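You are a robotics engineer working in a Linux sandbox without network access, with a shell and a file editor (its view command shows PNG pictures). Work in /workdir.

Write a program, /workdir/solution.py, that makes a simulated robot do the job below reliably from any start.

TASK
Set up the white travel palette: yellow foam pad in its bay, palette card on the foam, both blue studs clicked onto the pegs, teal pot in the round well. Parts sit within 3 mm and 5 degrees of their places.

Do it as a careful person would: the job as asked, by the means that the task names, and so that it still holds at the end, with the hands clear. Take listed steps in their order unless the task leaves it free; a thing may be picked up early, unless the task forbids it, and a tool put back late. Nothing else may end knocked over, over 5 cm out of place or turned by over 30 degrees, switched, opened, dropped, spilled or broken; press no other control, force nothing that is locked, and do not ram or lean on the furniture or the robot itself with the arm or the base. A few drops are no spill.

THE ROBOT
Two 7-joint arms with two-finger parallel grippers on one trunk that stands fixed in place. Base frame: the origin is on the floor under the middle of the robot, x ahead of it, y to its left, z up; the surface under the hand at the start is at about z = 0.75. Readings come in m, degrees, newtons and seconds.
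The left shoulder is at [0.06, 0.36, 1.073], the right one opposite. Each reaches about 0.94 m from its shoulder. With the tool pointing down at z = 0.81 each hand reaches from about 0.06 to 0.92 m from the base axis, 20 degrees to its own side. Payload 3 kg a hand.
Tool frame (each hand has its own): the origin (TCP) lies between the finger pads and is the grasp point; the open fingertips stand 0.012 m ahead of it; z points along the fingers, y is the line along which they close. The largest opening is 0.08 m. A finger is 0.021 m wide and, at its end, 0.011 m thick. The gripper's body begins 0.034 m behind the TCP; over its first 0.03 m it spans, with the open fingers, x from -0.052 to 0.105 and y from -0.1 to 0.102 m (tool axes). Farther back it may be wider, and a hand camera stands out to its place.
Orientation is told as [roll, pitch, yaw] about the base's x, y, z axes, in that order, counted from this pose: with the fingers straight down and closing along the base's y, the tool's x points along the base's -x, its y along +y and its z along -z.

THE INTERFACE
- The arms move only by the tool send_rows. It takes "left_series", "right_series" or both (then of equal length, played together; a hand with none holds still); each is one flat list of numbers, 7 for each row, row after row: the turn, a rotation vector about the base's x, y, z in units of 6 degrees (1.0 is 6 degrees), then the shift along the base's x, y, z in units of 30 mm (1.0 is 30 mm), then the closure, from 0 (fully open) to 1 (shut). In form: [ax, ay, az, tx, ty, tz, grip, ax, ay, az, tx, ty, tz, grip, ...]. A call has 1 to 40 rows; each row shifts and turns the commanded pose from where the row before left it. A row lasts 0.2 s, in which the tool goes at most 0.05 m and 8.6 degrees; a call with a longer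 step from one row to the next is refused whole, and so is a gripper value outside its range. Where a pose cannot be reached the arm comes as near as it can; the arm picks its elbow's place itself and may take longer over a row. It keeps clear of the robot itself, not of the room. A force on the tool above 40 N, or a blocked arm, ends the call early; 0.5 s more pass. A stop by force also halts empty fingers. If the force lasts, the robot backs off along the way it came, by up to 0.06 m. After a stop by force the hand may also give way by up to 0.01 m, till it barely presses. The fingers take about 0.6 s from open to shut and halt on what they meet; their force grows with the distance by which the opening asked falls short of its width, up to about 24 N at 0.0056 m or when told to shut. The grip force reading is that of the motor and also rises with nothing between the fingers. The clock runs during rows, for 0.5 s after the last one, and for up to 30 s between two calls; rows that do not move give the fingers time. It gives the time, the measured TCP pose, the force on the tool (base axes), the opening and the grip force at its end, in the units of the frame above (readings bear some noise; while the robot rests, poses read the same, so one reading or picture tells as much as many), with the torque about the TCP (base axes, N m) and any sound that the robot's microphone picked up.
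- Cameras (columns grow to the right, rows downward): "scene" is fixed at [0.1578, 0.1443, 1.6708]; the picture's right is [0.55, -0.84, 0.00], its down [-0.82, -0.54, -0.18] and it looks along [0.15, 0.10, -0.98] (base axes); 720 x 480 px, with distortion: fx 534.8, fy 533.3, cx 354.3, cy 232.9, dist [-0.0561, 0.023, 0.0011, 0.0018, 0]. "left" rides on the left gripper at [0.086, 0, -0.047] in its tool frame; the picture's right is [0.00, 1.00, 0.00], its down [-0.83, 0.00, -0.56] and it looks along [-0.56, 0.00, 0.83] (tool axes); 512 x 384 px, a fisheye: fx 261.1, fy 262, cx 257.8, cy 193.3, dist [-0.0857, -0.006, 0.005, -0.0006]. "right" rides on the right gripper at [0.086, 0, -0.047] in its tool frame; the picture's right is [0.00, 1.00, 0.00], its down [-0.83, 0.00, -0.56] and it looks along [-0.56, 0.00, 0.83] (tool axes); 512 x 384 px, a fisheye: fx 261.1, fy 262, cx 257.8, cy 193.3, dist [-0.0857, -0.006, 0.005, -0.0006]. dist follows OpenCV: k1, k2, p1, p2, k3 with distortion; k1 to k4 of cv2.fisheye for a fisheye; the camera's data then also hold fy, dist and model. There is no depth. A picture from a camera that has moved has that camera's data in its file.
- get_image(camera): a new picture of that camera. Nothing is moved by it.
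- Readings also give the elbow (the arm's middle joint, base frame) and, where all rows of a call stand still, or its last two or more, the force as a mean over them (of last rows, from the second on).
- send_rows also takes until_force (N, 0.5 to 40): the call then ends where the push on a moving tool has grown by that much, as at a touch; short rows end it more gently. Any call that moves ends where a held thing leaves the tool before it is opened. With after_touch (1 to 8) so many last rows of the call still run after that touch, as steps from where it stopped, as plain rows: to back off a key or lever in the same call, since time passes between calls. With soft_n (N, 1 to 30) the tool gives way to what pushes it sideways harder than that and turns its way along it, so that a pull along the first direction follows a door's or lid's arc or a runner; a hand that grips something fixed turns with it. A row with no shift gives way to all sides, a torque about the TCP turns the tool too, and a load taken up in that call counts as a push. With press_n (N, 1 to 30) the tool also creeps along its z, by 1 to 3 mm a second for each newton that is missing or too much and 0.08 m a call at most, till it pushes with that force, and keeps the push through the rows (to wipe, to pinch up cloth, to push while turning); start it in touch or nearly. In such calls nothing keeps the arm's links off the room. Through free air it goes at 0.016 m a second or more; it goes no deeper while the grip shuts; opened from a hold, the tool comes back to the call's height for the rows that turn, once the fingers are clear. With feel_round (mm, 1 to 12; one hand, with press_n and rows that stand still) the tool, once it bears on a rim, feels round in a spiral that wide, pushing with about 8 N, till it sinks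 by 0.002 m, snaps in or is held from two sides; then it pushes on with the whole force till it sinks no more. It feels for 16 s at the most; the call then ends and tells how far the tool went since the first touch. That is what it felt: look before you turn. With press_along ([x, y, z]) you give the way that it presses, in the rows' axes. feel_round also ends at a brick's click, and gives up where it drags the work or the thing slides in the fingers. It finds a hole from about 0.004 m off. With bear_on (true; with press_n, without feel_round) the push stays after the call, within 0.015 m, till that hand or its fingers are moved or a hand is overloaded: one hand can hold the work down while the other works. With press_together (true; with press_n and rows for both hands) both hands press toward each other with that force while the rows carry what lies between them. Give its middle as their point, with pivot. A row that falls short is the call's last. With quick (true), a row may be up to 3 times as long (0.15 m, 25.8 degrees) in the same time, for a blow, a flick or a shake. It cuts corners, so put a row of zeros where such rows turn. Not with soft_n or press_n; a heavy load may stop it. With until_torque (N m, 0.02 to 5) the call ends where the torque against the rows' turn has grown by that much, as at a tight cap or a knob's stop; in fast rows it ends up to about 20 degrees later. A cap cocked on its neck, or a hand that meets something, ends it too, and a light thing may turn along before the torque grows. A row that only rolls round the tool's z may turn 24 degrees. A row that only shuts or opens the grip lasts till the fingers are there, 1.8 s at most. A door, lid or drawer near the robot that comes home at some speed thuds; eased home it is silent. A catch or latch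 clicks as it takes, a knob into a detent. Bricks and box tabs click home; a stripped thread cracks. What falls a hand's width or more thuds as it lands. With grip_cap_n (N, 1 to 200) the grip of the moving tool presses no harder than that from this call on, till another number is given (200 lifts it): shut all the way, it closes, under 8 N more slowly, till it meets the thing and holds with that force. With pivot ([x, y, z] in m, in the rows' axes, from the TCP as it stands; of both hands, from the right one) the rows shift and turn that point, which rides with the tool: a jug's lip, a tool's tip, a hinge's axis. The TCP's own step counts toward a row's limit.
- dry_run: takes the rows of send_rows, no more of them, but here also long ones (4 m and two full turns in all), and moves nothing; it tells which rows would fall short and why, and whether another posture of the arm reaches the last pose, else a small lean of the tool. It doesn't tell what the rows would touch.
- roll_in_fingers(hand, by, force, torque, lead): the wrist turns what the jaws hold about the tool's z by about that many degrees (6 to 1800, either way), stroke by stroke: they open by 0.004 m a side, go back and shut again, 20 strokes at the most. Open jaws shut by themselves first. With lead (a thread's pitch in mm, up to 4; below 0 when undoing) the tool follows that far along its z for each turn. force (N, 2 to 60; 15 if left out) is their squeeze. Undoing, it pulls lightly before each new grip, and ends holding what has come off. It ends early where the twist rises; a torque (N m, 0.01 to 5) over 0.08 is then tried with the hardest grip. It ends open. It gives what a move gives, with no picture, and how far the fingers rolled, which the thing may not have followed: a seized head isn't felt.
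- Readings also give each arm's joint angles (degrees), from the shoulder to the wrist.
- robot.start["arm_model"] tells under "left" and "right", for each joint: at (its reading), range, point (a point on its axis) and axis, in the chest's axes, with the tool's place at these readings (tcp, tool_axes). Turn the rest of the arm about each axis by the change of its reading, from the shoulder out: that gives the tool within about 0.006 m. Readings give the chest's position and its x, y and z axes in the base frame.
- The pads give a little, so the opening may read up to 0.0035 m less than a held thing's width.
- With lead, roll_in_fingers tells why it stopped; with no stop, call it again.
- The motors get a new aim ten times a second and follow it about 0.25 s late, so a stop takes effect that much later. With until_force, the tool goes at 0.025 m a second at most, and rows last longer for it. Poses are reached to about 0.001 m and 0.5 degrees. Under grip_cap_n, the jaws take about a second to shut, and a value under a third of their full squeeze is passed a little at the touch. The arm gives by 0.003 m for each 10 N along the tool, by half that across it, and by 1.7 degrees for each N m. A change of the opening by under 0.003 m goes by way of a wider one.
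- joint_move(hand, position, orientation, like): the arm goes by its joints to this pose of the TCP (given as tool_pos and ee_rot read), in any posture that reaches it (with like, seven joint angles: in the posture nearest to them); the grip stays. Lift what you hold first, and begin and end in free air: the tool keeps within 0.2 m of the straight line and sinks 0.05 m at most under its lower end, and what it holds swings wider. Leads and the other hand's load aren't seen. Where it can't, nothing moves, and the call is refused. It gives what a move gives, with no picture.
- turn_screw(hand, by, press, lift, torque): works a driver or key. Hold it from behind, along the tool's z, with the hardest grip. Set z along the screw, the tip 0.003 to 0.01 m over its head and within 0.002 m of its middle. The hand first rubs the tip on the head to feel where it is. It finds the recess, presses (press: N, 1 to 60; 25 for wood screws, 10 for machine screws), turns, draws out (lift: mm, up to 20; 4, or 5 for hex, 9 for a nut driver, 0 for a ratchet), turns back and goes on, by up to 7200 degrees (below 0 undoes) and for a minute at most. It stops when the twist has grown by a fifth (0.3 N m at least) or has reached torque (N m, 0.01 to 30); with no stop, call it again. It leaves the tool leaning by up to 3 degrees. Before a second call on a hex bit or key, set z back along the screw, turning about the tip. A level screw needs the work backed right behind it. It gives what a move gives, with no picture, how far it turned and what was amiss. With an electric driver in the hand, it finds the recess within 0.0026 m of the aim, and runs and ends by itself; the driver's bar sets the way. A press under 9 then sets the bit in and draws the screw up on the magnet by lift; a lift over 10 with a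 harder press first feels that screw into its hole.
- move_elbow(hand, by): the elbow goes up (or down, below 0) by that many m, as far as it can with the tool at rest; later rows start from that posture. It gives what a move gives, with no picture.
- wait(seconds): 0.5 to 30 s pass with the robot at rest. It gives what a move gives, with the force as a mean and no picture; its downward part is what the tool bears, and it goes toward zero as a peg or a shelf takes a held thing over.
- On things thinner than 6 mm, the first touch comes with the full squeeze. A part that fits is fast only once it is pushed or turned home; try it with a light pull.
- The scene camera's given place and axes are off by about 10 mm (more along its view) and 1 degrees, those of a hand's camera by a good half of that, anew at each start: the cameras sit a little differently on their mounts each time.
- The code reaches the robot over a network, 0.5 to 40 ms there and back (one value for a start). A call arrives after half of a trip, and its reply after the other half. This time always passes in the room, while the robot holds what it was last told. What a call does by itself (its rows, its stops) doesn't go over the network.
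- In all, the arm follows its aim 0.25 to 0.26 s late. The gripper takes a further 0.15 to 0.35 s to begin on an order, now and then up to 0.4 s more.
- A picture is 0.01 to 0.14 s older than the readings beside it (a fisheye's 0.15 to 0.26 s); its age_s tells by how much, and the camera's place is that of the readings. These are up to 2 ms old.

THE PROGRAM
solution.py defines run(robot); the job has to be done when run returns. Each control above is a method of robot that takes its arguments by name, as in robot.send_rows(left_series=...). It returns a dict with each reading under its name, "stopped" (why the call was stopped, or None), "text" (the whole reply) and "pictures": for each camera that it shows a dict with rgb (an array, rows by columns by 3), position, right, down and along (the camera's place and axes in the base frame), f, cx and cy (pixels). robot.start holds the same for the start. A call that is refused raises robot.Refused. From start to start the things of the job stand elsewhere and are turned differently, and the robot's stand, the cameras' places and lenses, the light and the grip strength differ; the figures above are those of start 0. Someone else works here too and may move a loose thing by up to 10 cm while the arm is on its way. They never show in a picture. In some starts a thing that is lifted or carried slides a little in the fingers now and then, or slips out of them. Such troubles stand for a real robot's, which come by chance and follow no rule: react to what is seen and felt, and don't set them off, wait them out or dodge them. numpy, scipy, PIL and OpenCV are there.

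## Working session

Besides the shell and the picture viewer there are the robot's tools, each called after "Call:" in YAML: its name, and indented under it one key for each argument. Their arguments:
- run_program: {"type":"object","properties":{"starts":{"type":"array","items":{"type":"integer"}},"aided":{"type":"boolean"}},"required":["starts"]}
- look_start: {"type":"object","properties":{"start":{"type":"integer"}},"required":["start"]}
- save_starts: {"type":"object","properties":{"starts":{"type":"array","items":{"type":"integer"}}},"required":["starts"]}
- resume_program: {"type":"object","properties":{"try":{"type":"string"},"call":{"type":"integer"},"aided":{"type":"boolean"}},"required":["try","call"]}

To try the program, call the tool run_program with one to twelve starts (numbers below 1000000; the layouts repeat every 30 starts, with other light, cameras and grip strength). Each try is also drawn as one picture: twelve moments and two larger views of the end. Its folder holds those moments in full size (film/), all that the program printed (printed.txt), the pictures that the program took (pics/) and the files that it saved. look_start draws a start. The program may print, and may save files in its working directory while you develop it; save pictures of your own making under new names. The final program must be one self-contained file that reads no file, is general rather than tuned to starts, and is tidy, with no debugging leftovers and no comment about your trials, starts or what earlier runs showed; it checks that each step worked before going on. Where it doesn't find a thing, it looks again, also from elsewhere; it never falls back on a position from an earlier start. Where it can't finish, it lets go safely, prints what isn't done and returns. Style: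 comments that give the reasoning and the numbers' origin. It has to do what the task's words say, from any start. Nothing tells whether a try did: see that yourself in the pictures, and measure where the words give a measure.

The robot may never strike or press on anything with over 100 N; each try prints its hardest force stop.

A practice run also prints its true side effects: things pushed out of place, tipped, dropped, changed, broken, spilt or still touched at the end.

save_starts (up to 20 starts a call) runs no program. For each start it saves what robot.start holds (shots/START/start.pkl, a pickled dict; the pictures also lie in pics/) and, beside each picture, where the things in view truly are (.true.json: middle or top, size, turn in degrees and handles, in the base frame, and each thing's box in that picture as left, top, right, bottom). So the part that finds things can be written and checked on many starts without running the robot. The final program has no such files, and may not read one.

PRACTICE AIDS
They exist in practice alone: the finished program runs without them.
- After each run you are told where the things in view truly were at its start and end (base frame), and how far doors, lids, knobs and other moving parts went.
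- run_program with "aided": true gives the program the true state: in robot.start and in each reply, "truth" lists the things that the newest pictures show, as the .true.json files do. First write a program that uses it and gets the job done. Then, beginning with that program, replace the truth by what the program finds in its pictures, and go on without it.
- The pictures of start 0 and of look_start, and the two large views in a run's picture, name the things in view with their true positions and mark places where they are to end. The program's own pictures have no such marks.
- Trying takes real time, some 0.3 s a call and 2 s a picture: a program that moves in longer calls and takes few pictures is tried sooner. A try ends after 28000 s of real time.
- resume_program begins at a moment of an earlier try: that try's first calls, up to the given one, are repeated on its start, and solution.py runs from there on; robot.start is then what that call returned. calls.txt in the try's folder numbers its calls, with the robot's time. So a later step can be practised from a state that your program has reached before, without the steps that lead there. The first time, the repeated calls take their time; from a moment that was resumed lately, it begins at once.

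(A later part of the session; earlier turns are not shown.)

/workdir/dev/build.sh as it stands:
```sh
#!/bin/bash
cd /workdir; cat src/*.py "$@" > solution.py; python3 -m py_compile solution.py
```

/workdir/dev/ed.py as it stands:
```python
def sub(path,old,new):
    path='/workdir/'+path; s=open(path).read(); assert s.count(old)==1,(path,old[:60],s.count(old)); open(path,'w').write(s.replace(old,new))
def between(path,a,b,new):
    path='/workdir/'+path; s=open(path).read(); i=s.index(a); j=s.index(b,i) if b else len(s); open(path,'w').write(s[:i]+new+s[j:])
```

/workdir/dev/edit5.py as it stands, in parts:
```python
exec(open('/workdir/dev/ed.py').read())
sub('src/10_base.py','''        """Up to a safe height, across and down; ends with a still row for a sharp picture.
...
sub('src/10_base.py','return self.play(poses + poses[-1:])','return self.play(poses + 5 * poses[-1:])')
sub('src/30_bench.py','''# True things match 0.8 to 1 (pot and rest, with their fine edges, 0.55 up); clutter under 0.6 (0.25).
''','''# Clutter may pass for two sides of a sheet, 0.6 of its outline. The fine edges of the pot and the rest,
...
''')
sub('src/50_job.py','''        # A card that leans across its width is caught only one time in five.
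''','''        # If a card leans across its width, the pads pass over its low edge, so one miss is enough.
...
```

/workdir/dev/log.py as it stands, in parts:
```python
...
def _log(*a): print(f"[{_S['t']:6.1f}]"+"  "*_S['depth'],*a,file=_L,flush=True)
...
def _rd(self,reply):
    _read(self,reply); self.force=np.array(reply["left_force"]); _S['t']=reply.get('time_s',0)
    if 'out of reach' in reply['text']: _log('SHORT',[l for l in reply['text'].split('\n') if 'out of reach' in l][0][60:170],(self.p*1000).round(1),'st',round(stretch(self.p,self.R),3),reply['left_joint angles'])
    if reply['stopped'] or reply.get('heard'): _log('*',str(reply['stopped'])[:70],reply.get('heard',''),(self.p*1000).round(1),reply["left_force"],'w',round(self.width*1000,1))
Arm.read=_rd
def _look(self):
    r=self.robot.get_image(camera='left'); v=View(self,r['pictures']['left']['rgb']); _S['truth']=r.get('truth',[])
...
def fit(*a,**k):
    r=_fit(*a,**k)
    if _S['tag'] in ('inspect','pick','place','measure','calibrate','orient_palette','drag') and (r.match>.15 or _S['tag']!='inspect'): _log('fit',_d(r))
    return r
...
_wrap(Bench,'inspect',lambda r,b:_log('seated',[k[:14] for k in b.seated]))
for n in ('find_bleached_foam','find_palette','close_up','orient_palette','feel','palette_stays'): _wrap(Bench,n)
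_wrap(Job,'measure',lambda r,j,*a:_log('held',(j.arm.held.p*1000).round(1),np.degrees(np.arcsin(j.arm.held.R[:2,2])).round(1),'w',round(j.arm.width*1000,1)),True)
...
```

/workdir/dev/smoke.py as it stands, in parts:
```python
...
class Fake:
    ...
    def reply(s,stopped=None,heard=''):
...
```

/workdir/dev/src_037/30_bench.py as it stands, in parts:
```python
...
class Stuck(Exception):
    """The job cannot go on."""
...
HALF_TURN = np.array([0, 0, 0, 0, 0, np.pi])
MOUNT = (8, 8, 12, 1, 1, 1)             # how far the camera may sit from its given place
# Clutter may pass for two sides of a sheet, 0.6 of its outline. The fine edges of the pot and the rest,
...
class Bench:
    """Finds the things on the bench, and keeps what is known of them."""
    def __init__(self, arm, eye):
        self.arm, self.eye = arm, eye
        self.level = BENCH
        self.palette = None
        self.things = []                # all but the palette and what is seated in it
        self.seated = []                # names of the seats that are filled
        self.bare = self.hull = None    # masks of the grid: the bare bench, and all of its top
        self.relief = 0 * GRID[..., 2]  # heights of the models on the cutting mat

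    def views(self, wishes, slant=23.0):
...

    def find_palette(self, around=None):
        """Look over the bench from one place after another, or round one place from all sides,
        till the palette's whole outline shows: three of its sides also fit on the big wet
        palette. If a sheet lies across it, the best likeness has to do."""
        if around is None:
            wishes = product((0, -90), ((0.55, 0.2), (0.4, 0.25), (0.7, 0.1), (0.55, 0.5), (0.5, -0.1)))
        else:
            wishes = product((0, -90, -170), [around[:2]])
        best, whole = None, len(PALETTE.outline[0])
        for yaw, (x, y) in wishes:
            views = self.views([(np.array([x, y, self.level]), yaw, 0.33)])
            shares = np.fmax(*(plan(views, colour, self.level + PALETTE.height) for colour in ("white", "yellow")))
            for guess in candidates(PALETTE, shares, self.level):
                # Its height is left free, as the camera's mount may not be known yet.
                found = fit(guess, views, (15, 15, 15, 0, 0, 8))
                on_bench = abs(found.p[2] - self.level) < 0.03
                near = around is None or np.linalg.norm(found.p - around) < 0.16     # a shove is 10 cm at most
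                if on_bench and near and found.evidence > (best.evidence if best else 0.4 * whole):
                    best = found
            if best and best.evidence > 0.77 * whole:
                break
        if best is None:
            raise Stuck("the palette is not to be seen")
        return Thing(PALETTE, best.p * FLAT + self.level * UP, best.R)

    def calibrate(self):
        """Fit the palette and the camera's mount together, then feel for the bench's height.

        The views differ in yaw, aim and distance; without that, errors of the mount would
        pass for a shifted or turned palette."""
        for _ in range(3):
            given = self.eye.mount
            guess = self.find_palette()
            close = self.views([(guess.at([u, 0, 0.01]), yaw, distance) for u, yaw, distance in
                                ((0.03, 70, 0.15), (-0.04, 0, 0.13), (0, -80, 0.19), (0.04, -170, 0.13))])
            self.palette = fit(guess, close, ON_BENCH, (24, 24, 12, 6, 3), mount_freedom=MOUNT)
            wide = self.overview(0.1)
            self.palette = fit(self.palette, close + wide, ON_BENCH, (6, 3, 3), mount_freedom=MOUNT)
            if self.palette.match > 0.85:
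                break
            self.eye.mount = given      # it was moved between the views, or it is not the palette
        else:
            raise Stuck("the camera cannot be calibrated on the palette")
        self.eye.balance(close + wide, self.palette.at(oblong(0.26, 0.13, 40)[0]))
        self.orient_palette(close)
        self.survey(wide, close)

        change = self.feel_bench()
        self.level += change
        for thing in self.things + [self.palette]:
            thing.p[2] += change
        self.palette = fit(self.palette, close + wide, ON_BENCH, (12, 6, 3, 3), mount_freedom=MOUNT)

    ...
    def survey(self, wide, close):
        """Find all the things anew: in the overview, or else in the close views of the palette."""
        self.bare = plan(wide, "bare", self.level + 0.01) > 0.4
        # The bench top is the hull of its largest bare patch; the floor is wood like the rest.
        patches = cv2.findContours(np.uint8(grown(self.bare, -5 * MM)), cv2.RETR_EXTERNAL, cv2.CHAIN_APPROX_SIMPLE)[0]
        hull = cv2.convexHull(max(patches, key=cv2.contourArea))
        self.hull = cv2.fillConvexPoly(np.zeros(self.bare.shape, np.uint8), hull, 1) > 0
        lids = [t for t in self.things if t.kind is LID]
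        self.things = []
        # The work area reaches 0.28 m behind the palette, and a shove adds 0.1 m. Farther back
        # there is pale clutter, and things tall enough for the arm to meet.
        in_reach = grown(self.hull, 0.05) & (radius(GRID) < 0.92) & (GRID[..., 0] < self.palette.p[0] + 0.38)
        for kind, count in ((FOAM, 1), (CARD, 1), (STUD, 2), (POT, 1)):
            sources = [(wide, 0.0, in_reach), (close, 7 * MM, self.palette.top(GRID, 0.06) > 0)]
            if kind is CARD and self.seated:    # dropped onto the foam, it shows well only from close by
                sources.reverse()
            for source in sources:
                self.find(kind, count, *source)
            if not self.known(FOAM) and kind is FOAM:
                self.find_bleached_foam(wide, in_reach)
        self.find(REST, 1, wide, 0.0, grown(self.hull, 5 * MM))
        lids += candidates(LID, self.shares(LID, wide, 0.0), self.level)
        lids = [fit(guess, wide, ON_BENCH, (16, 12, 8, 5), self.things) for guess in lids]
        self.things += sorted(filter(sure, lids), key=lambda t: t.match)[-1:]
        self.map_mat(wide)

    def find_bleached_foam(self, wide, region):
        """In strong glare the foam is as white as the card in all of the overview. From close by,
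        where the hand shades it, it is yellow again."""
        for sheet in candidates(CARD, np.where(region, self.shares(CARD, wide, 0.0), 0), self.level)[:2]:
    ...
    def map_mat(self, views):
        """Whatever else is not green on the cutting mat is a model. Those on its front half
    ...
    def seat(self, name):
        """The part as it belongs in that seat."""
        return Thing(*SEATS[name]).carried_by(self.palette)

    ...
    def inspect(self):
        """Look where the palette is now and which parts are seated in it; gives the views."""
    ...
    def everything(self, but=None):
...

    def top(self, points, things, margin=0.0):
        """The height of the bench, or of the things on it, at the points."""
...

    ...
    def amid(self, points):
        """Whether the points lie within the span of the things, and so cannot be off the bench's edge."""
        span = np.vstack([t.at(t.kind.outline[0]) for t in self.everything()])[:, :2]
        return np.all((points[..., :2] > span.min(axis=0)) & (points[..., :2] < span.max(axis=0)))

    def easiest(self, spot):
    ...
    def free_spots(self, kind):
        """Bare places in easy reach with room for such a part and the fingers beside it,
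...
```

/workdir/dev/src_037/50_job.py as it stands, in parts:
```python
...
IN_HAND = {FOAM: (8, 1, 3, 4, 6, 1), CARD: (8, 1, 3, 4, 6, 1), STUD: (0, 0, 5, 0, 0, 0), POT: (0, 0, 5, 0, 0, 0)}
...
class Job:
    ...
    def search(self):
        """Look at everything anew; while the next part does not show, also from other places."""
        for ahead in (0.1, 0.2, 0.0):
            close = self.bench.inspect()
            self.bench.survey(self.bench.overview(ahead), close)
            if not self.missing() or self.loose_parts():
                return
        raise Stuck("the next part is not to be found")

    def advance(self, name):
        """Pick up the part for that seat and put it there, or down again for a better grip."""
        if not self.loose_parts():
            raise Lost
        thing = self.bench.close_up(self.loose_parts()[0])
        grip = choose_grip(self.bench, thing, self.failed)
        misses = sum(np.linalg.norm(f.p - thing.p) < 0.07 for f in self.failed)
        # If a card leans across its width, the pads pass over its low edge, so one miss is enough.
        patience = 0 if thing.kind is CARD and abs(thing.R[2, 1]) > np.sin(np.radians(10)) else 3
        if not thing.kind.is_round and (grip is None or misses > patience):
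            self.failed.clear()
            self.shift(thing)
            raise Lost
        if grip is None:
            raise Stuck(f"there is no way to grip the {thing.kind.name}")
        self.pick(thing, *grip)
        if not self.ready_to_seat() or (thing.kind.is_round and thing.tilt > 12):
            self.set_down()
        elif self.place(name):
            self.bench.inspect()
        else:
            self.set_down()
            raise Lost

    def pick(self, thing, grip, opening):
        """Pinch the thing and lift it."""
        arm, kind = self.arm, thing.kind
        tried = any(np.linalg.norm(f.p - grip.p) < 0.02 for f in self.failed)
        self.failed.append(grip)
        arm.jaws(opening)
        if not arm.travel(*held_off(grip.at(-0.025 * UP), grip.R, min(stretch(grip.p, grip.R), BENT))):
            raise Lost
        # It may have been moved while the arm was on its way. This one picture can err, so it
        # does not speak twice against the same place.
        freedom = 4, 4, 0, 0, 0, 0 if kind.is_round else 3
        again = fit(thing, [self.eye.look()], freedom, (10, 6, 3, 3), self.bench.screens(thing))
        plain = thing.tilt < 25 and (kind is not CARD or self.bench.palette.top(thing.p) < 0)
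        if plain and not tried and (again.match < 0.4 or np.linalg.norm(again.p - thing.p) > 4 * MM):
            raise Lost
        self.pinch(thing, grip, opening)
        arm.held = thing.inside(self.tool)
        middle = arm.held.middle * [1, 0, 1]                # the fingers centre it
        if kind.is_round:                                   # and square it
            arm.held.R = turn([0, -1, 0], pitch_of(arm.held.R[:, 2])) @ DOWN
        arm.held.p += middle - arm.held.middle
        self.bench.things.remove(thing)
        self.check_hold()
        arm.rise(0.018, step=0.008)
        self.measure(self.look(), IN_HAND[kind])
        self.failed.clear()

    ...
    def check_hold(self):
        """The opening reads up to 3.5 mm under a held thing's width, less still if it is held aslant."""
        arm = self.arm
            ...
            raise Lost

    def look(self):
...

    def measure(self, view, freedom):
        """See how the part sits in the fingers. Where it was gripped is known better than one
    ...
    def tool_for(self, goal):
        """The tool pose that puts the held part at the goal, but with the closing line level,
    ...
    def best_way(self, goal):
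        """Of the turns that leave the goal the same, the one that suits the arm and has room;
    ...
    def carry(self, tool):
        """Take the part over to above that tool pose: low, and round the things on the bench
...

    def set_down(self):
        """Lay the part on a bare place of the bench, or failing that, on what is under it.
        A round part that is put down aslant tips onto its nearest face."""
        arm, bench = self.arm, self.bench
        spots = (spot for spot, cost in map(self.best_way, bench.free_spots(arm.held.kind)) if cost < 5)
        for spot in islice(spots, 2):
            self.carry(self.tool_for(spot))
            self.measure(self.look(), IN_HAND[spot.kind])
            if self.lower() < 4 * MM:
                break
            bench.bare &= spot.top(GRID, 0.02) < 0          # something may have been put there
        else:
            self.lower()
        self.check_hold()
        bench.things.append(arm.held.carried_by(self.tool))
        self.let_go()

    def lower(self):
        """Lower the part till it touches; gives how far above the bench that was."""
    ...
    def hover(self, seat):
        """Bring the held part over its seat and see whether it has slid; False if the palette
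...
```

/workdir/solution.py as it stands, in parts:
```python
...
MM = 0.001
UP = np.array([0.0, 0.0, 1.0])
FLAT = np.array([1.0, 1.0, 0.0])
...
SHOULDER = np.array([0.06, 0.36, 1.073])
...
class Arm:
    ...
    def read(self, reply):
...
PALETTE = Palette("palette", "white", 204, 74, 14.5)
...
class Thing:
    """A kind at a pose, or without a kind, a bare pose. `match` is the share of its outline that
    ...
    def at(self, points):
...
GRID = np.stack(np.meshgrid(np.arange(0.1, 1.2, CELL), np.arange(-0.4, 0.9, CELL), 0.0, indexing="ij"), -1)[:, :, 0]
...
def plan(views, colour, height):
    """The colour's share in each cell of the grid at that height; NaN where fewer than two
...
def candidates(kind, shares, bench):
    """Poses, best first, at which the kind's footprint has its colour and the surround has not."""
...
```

View /workdir/dev/v.png

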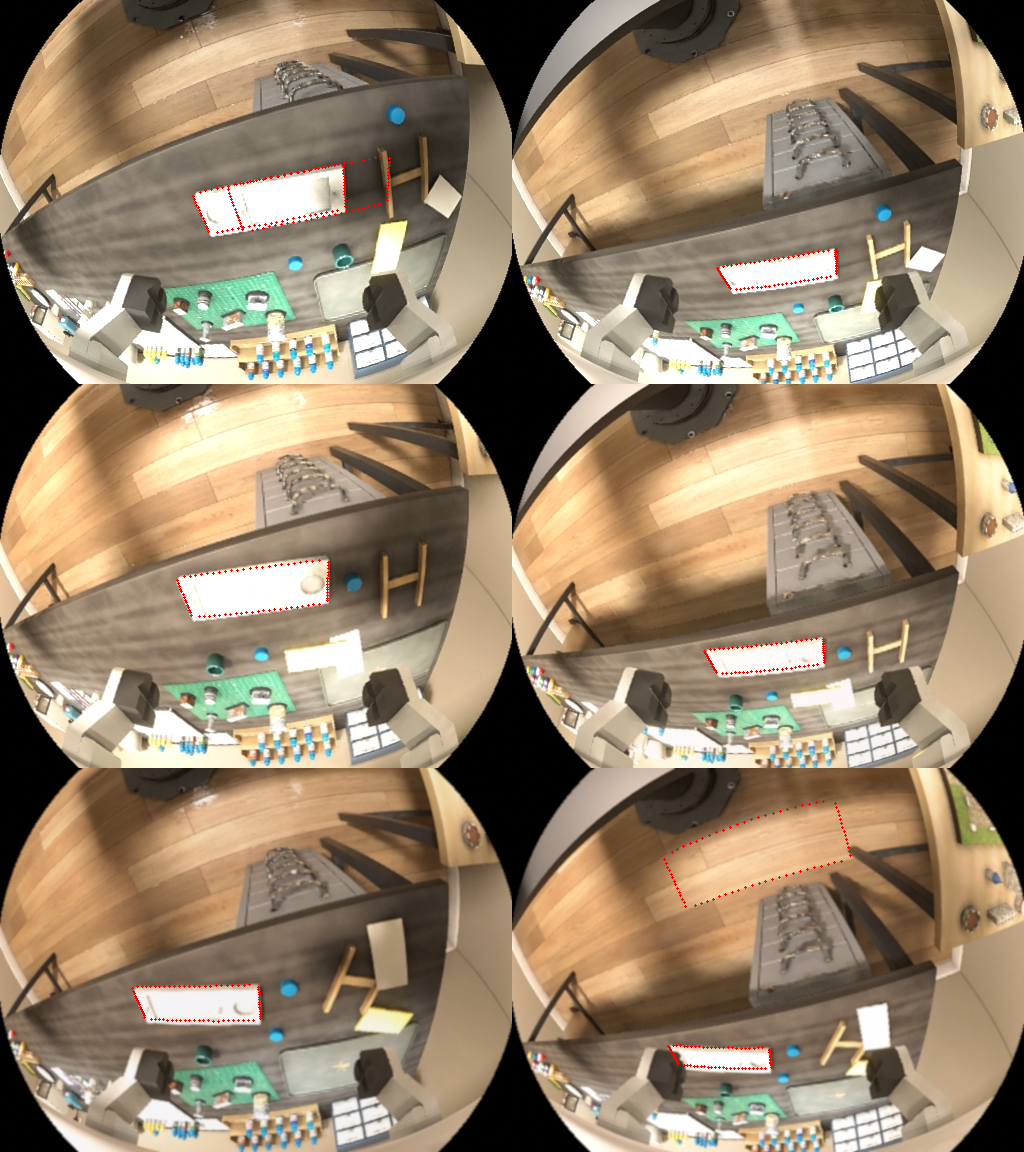

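```bash
cd /workdir && cat > dev/edit6.py <<'EOF'
exec(open('/workdir/dev/ed.py').read())
between('src/30_bench.py','    def find_palette(self, around=None):','    def calibrate','''    def likeness(self, place, yaw, around, within):
        """The thing most like the palette that a view of that place shows near `around`, or None.
        For so wide a view the wrist stands as high as the wall shelf, so it keeps well short of
        where that would be if the bench stood right before the robot."""
        try:
            views = self.views([(np.array([min(place[0], 0.66), place[1], self.level]), yaw, 0.33)])
        except Lost:
            return None
        shares = np.fmax(*(plan(views, colour, self.level + PALETTE.height) for colour in ("white", "yellow")))
        # Its height is left free, as the camera's mount may not be known yet.
        fits = [fit(guess, views, (15, 15, 15, 0, 0, 8)) for guess in candidates(PALETTE, shares, self.level)]
        fits = [t for t in fits if abs(t.p[2] - self.level) < 0.03 and np.linalg.norm((t.p - around) * FLAT) < within]
        return max((t for t in fits if t.evidence > 0.4 * WHOLE), key=lambda t: t.evidence, default=None)

    def find_palette(self, last=None):
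        """Look over the bench from one place after another, or from all sides round where the
        palette last was. Seen aslant, white drawer fronts have its shape too, so a likeness
        counts only if a second view, aimed right at it, agrees. The search goes on till that
        shows more than three sides; if a sheet lies across the palette, the best has to do."""
        if last is None:
            wishes = product((0, -90), ((0.55, 0.2), (0.4, 0.25), (0.66, 0.1), (0.55, 0.5), (0.5, -0.1)))
            region = SHOULDER, 0.78     # as far as the upright hand reaches
        else:
            wishes = product((0, -90, -170), [last])
            region = last, 0.16         # a shove is 10 cm at most
        best = None
        for yaw, place in wishes:
            found = self.likeness(place, yaw, *region)
            found = found and self.likeness(found.p, yaw - 20, found.p, 0.04)
            if found and (best is None or found.evidence > best.evidence):
                best = found
            if best and best.evidence > 0.77 * WHOLE:
                break
        if best is None:
            raise Stuck("the palette is not to be seen")
        return Thing(PALETTE, best.p * FLAT + self.level * UP, best.R)

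''')
sub('src/30_bench.py','''MOUNT = (8, 8, 12, 1, 1, 1) ''','''WHOLE = len(PALETTE.outline[0])         # the evidence for a palette whose whole outline shows
MOUNT = (8, 8, 12, 1, 1, 1) ''')
sub('src/30_bench.py','''        self.relief = 0 * GRID[..., 2]  # heights of the models on the cutting mat
''','''        self.span = None                # least and greatest x and y at which things were seen to lie
        self.relief = 0 * GRID[..., 2]  # heights of the models on the cutting mat
''')
sub('src/30_bench.py','''        self.map_mat(wide)

    def find_bl''','''        self.map_mat(wide)
        outlines = np.vstack([t.at(t.kind.outline[0]) for t in self.everything()])[:, :2]
        self.span = outlines.min(axis=0), outlines.max(axis=0)

    def find_bl''')
sub('src/30_bench.py','''        span = np.vstack([t.at(t.kind.outline[0]) for t in self.everything()])[:, :2]
        return np.all((points[..., :2] > span.min(axis=0)) & (points[..., :2] < span.max(axis=0)))
''','''        return np.all((points[..., :2] > self.span[0]) & (points[..., :2] < self.span[1]))
''')
sub('src/50_job.py','for ahead in (0.1, 0.2, 0.0):','for ahead in (0.1, 0.17, 0.0):')
sub('src/50_job.py','''            self.set_down()
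        elif self.place(name):
            self.bench.inspect()
        else:
            self.set_down()
''','''            self.set_down(name)
        elif self.place(name):
            self.bench.inspect()
        else:
            self.set_down(name)
''')
between('src/50_job.py','    def set_down(self):','        self.check_hold()\n        bench.things.append','''    def set_down(self, name):
        """Lay the part on a bare place of the bench; a round one that is put down aslant tips onto
        its nearest face. If there is no room for a sheet, it comes to lie flat over its seat too."""
        arm, bench = self.arm, self.bench
        spots = (spot for spot, cost in map(self.best_way, bench.free_spots(arm.held.kind)) if cost < 5)
        for spot in islice(spots, 2):
            self.carry(self.tool_for(spot))
            self.measure(self.look(), IN_HAND[spot.kind])
            if self.lower() < 4 * MM:
                break
            bench.bare &= spot.top(GRID, 0.02) < 0          # something may have been put there
        else:
            if not arm.held.kind.is_round:
                self.hover(self.best_way(bench.seat(name))[0])
            self.lower()
''')
sub('dev/log.py',"    if reply['stopped'] or","    for l in reply['text'].split('\\n'):\n        if 'leant' in l: _log('LEANT',l,(self.p*1000).round(1))\n    if reply['stopped'] or")
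sub('dev/log.py',"'find_palette','close_up'","'find_palette','likeness','close_up'")
EOF
python3 dev/edit6.py && dev/build.sh && awk 'length>120' solution.py; sed -n '/def set_down/,/def hover/p' src/50_job.py; cat dev/d4.py; cat dev/ev.sh
```

```text
    def set_down(self, name):
        """Lay the part on a bare place of the bench; a round one that is put down aslant tips onto
        its nearest face. If there is no room for a sheet, it comes to lie flat over its seat too."""
        arm, bench = self.arm, self.bench
        spots = (spot for spot, cost in map(self.best_way, bench.free_spots(arm.held.kind)) if cost < 5)
        for spot in islice(spots, 2):
            self.carry(self.tool_for(spot))
            self.measure(self.look(), IN_HAND[spot.kind])
            if self.lower() < 4 * MM:
                break
            bench.bare &= spot.top(GRID, 0.02) < 0          # something may have been put there
        else:
            if not arm.held.kind.is_round:
                self.hover(self.best_way(bench.seat(name))[0])
            self.lower()
        self.check_hold()
        bench.things.append(arm.held.carried_by(self.tool))
        self.let_go()

    def lower(self):
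        """Lower the part till it touches; gives how far above the bench that was."""
        def gap():
            return self.tool.at(self.underside())[:, 2].min() - self.bench.level

        self.arm.touch(-(gap() + 4 * MM) * UP, step=1.2 * MM)
        return gap()

    def hover(self, seat):

# experiment: let sheets go on the last stretch of the carry, as a slip would
_rng=np.random.default_rng(); _left={FOAM:1,CARD:4}
def _true(job,name):
    c=[a for a in _S['truth'] if a['name']==name]; p=[a for a in _S['truth'] if a['name']=='travel palette']
    if not c: return 'not in view'
    a=c[0]
    return f"{(job.bench.palette.local(np.array(a['centre']))*1000).round()} tilt {a['tilt']} yaw {wrap(a['yaw']-bearing(job.bench.palette.R[:,0]),180):.0f} pal {((np.array(p[0]['centre'])-job.bench.palette.p)[:2]*1000).round() if p else '?'}"
_hover=Job.hover
def _drop(self,seat):
    k=seat.kind
    if _left.get(k):
        _left[k]-=1; _S['names']=[]
        for _ in range(60):
            r=_rng.uniform(15,75); d=r*MM*along(_rng.uniform(-85,85)); a=_rng.normal(0,r*.35)
            where=seat.moved([0,0,0,0,0,np.radians(a)]); where.p=(seat.p+d)*FLAT+(self.bench.level+.036)*UP
            tool=self.tool_for(where)
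            if reachable(tool.p,tool.R): break
        self.carry(tool); self.arm.touch(tool.p-self.arm.p)
        self.arm.jaws(.075); self.arm.held=None; self.arm.rise(.05); self.eye.look()
        _log('#### DROP',k.name,_true(self,_NM[k.name])); raise Lost
    return _hover(self,seat)
Job.hover=_drop
_shift=Job.shift
def _sh(self,thing):
    _shift(self,thing); self.arm.move(self.arm.aim_p+.05*UP); self.eye.look()
    _log('#### SHIFT','push' if thing.tilt>8 and choose_push(self.bench,thing) else 'drag',_true(self,_NM[thing.kind.name]))
Job.shift=_sh
_pick=Job.pick
def _pk2(self,thing,*a):
    try: _pick(self,thing,*a)
    except Lost: _log('#### pick FAILED',_d(thing)); raise
    _log('#### picked',_d(thing))
Job.pick=_pk2
_miss=Job.missing
Job.missing=lambda s:[n for n in _miss(s) if 'stud' not in n and 'pot' not in n]
#!/bin/bash
# notable events only
for r in "$@"; do echo "== $r"; grep -E 'advance [a-z]|(hover|push_in|seat|palette_stays) -> False|!!|set_down$|LANDED| drag [a-z]|SHORT|ELBOW|right_up [a-z]|passed its limit|thud|pop|find_palette$|blocked|Traceback|settle False|left the tool' /workdir/runs/$r/log.txt | sed -E 's/ +/ /g; s/\[ /[/g; s/advance (foam|card|pot).*/\1/; s/advance stud on the (.....).*/\1/; s/ -> False/-/; s/!! Lost in /!/; s/\* stopped.*left the tool.*/SLIP/; s/^\[([0-9]+)\.[0-9]\] (foam|card|pot|outer|inner)$/\1:\2/; s/^\[[0-9.]+\] //; s/LANDED [a-z ]*/@/; s/\. / /g; s/\.\]/]/; s/ \[0\.7[0-9]*, 0\.[0-9]*\]//' | cut -c1-60 | tr '\n' ' ' | sed -E 's/ +/ /g' | cut -c1-${W:-900}; echo; done
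```

```bash
cd /workdir && python3 - <<'EOF'
exec(open('/workdir/dev/ed.py').read())
sub('src/50_job.py','''                self.hover(self.best_way(bench.seat(name))[0])
            self.lower()
''','''                self.hover(self.best_way(bench.seat(name))[0])
            self.lower()
            raise Lost                                      # how it comes to lie there has to be seen
''')
EOF
cat > dev/d5.py <<'EOF'

# experiment: no room on the bench for a sheet; only the sheets are done
_fs=Bench.free_spots
Bench.free_spots=lambda s,kind:_fs(s,kind) if kind.is_round else iter(())
_miss=Job.missing
Job.missing=lambda s:[n for n in _miss(s) if 'stud' not in n and 'pot' not in n]
EOF
dev/build.sh dev/d5.py dev/log.py; cat dev/smoke.py | head -40; grep -l "set_down$" runs/02[69]_*/log.txt runs/027_*/log.txt | while read f; do echo -n "$(basename $(dirname $f)):$(( $(basename $(dirname $f) | sed 's/.*start//') % 30 )) "; done
```

```text
# kinematic stand-in: replays the recorded picture nearest in pose. Only to catch Python errors.
import sys,pickle,os,numpy as np
from scipy.spatial.transform import Rotation as Rot
run_=sys.argv[1] if len(sys.argv)>1 else '019_start93'
os.makedirs('/tmp/smoke',exist_ok=True); os.chdir('/tmp/smoke')
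D=pickle.load(open(f'/workdir/runs/{run_}/data.pkl','rb'))['views']
DOWN=np.diag([-1.,1,-1])
class Fake:
    class Refused(Exception): pass
    def __init__(s):
        s.p,s.R,s.w,s.t,s.i,s.n=D[0]['p'].copy(),D[0]['R'].copy(),.08,0,0,0
        s.start=dict(s.reply(),pictures={'left':D[0]['pic']},right_tool_pos=np.array([.48,.06,1.04]))
    def reply(s,stopped=None,heard=''):
        return {'left_tool_pos':s.p.tolist(),'left_ee_rot':Rot.from_matrix(s.R@DOWN).as_euler('xyz',degrees=True).tolist(),'left_grip_width':s.w,'left_force':[0,0,0],'left_joint angles':[0]*7,'stopped':stopped,'text':'','time_s':s.t,'heard':heard}
    def send_rows(s,left_series=None,right_series=None,**o):
        s.n+=1
        if s.n>int(os.environ.get('N',400)): raise SystemExit('enough')
        if left_series is None: return s.reply()
        rows=np.reshape(left_series,(-1,7)); assert len(rows)<=40
        for r in rows:
            if np.linalg.norm(r[3:6])*.03>.05 or np.linalg.norm(r[:3])*6>8.6 or not 0<=r[6]<=1: raise s.Refused(str(r))
            s.t+=.2; s.p=s.p+r[3:6]*.03; s.R=Rot.from_rotvec(r[:3]*6,degrees=True).as_matrix()@s.R; s.w=(1-r[6])*.08
            if r[6]==1:
                h=next((v['width'] for v in D[s.i:] if v['held']),.053); s.w=h
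            if s.p[2]<.7621: s.p[2]=.7621; return s.reply('touch')
        return s.reply()
    def get_image(s,camera):
        k=min(range(len(D)),key=lambda k:np.linalg.norm(D[k]['p']-s.p)+.1*np.linalg.norm(D[k]['R']-s.R)+2e-4*abs(k-s.i-1)); s.i=k
        return dict(s.reply(),pictures={'left':D[k]['pic']},truth=D[k]['truth'])
G={}; exec(compile(open('/workdir/solution.py').read(),'solution.py','exec'),G)
# use the recorded pose with each picture
_V=G['View'].__init__
def vi(self,eye,rgb):
    _V(self,eye,rgb); k=F.i; self.tool=G['Thing'](None,D[k]['p'],D[k]['R']); self.load=eye.arm.held and eye.arm.held.carried_by(self.tool)
G['View'].__init__=vi
F=Fake(); G['run'](F)
026_start150:0 026_start155:5 026_start158:8 026_start159:9 026_start164:14 029_start180:0 029_start181:1 029_start182:2 029_start183:3 029_start187:7 029_start193:13 029_start196:16 029_start206:26 027_start172:22 027_start173:23 
```

```bash
cd /workdir && for r in 026_start150 026_start155 026_start158 026_start159 026_start164 029_start180 029_start181 029_start182 029_start183 029_start187 029_start193 029_start196 029_start206 027_start172 027_start173; do W=260 dev/ev.sh $r | tr '\n' ' '; echo; done; N=120 timeout 300 python3 dev/smoke.py 031_start324; tail -5 /tmp/smoke/log.txt | cut -c1-200; head -20 /tmp/smoke/log.txt | cut -c1-160
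```

```text
== 026_start150 find_palette 62:foam ready_to_seat- set_down 125:foam 191:card 258:outer 319:inner 375:pot ELBOW -91.4   
== 026_start155 find_palette find_palette ELBOW 62.4 99:foam 171:card ready_to_seat- set_down 217:card 279:outer 334:inner 394:pot palette_stays- hover- seat- set_down !advance 465:pot   
== 026_start158 find_palette 75:foam ready_to_seat- set_down 126:foam palette_stays- hover- seat- set_down !advance 223:foam 297:card 359:outer 409:inner ELBOW 61.1 474:pot   
== 026_start159 find_palette 57:foam palette_stays- hover- seat- set_down !advance 145:foam 221:card 281:outer 335:inner ELBOW 64.5 399:pot   
== 026_start164 find_palette 58:foam 137:card SLIP !pick 196:card SLIP !carry 265:card ready_to_seat- set_down 341:card 397:outer 452:inner 505:pot   
== 029_start180 find_palette * stopped in row 23 (left hand): the force on the tool passe 65:foam ready_to_seat- set_down 136:foam 202:card SLIP !carry 273:card 342:outer 407:inner !pick 461:inner 532:pot   
== 029_start181 find_palette 60:foam settle False [813.1 414.5 769.9] [0.4 0.5 -0.2] [0.42 0.15 - 136:card ready_to_seat- set_down 193:card 246:outer 314:inner !pick 365:inner 430:pot   
== 029_start182 find_palette 61:foam 131:card SLIP !carry 215:card SLIP !pick 281:card 342:outer SLIP !carry 405:outer ready_to_seat- set_down 456:outer ready_to_seat- set_down 500:outer 567:inner 630:pot !close_up 674:pot   
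== 029_start183 find_palette 60:foam ready_to_seat- set_down 103:foam 175:card palette_stays- hover- seat- set_down !advance 253:card 319:outer 385:inner !pick 434:inner 505:pot   
== 029_start187 find_palette 64:foam 129:card !reach_down 200:card !pick 280:card 354:outer 416:inner ready_to_seat- set_down 459:inner 522:pot   
== 029_start193 find_palette 69:foam ready_to_seat- set_down SLIP !set_down 145:foam 226:card !pick 296:card ready_to_seat- set_down 349:card palette_stays- hover- seat- set_down !advance 428:card palette_stays- 504:outer 569:inner 637:pot   
== 029_start196 find_palette 69:foam 145:card !pick 222:card ready_to_seat- set_down 278:card 334:outer 405:inner 471:pot   
== 029_start206 find_palette 68:foam !pick 159:foam ready_to_seat- set_down 231:foam 302:foam !pick 408:card 471:outer 537:inner 613:pot   
== 027_start172 find_palette 59:foam !pick 113:foam 187:card !pick 279:card !pick 394:card !pick ELBOW 63.8 505:card 575:outer 628:inner ready_to_seat- set_down 667:inner 720:pot SLIP !carry 777:pot   
== 027_start173 find_palette * stopped in row 18 (left hand): the force on the tool passe 59:foam 132:card ready_to_seat- set_down 174:card 239:outer 294:inner ELBOW 77.4 356:pot   
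ine 1806, in f
    _S['calls']+=1; return v(*a,**kw)
                           ~^^^^^^^^^
  File "/workdir/dev/smoke.py", line 17, in send_rows
    if s.n>int(os.environ.get('N',400)): raise SystemExit('enough')
                                         ^^^^^^^^^^^^^^^^^^^^^^^^^^
SystemExit: enough

pictures 63 robot s 293.7999999999919 real s 26
                           ~^^^^^^^^^
  File "/workdir/dev/smoke.py", line 17, in send_rows
    if s.n>int(os.environ.get('N',400)): raise SystemExit('enough')
                                         ^^^^^^^^^^^^^^^^^^^^^^^^^^
SystemExit: enough
[   0.0] calibrate
[   0.0]   find_palette
[   0.0]     likeness (550.0, 200.0) 0 [  60.  360. 1073.] 780.0
[   1.2]       pictures 0 .. 0
[   1.2]     likeness -> palette[638.  188.8 740.2] y90.9 p0.0 r0.0 m0.88 ERR[ -3.   -1.2 -13.5] -0.1
[   1.2]     likeness [638.  188.8 740.2] -20000 [638.  188.8 740.2] 40.0
[   3.0]       pictures 1 .. 1
[   3.0]     likeness -> palette[638.  188.8 740.2] y90.9 p0.0 r0.0 m0.88 ERR[ -3.   -1.2 -13.5] -0.1
[   3.0]   find_palette -> palette[638.  188.8 750. ] y90.9 p0.0 r0.0 m0.00 ERR[-3.  -1.2 -3.8] -0.1
[  17.6]   pictures 2 .. 5
[  17.6]   fit palette[638.9 172.2 750. ] y85.7 p0.0 r0.0 m0.52 ERR[-13.1  47.2  -3.8] -4.3
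[  36.4]   pictures 6 .. 11
[  36.4]   fit palette[637.4 169.9 750. ] y84.4 p0.0 r0.0 m0.44 ERR[-14.6  44.9  -3.8] -5.6
[  36.4]   find_palette
[  36.4]     likeness (550.0, 200.0) 0 [  60.  360. 1073.] 780.0
[  39.2]       pictures 12 .. 12
[  39.2]     likeness -> palette[646.7 124.  743.8] y90.5 p0.0 r0.0 m0.69 ERR[ -5.3  -1.  -10. ] 0.5
[  39.2]     likeness [646.7 124.  743.8] -20000 [646.7 124.  743.8] 40.0
[  41.2]       pictures 13 .. 13
[  41.2]     likeness -> palette[649.  126.3 747. ] y90.5 p0.0 r0.0 m1.00 ERR[-3.   1.3 -6.8] 0.5
```

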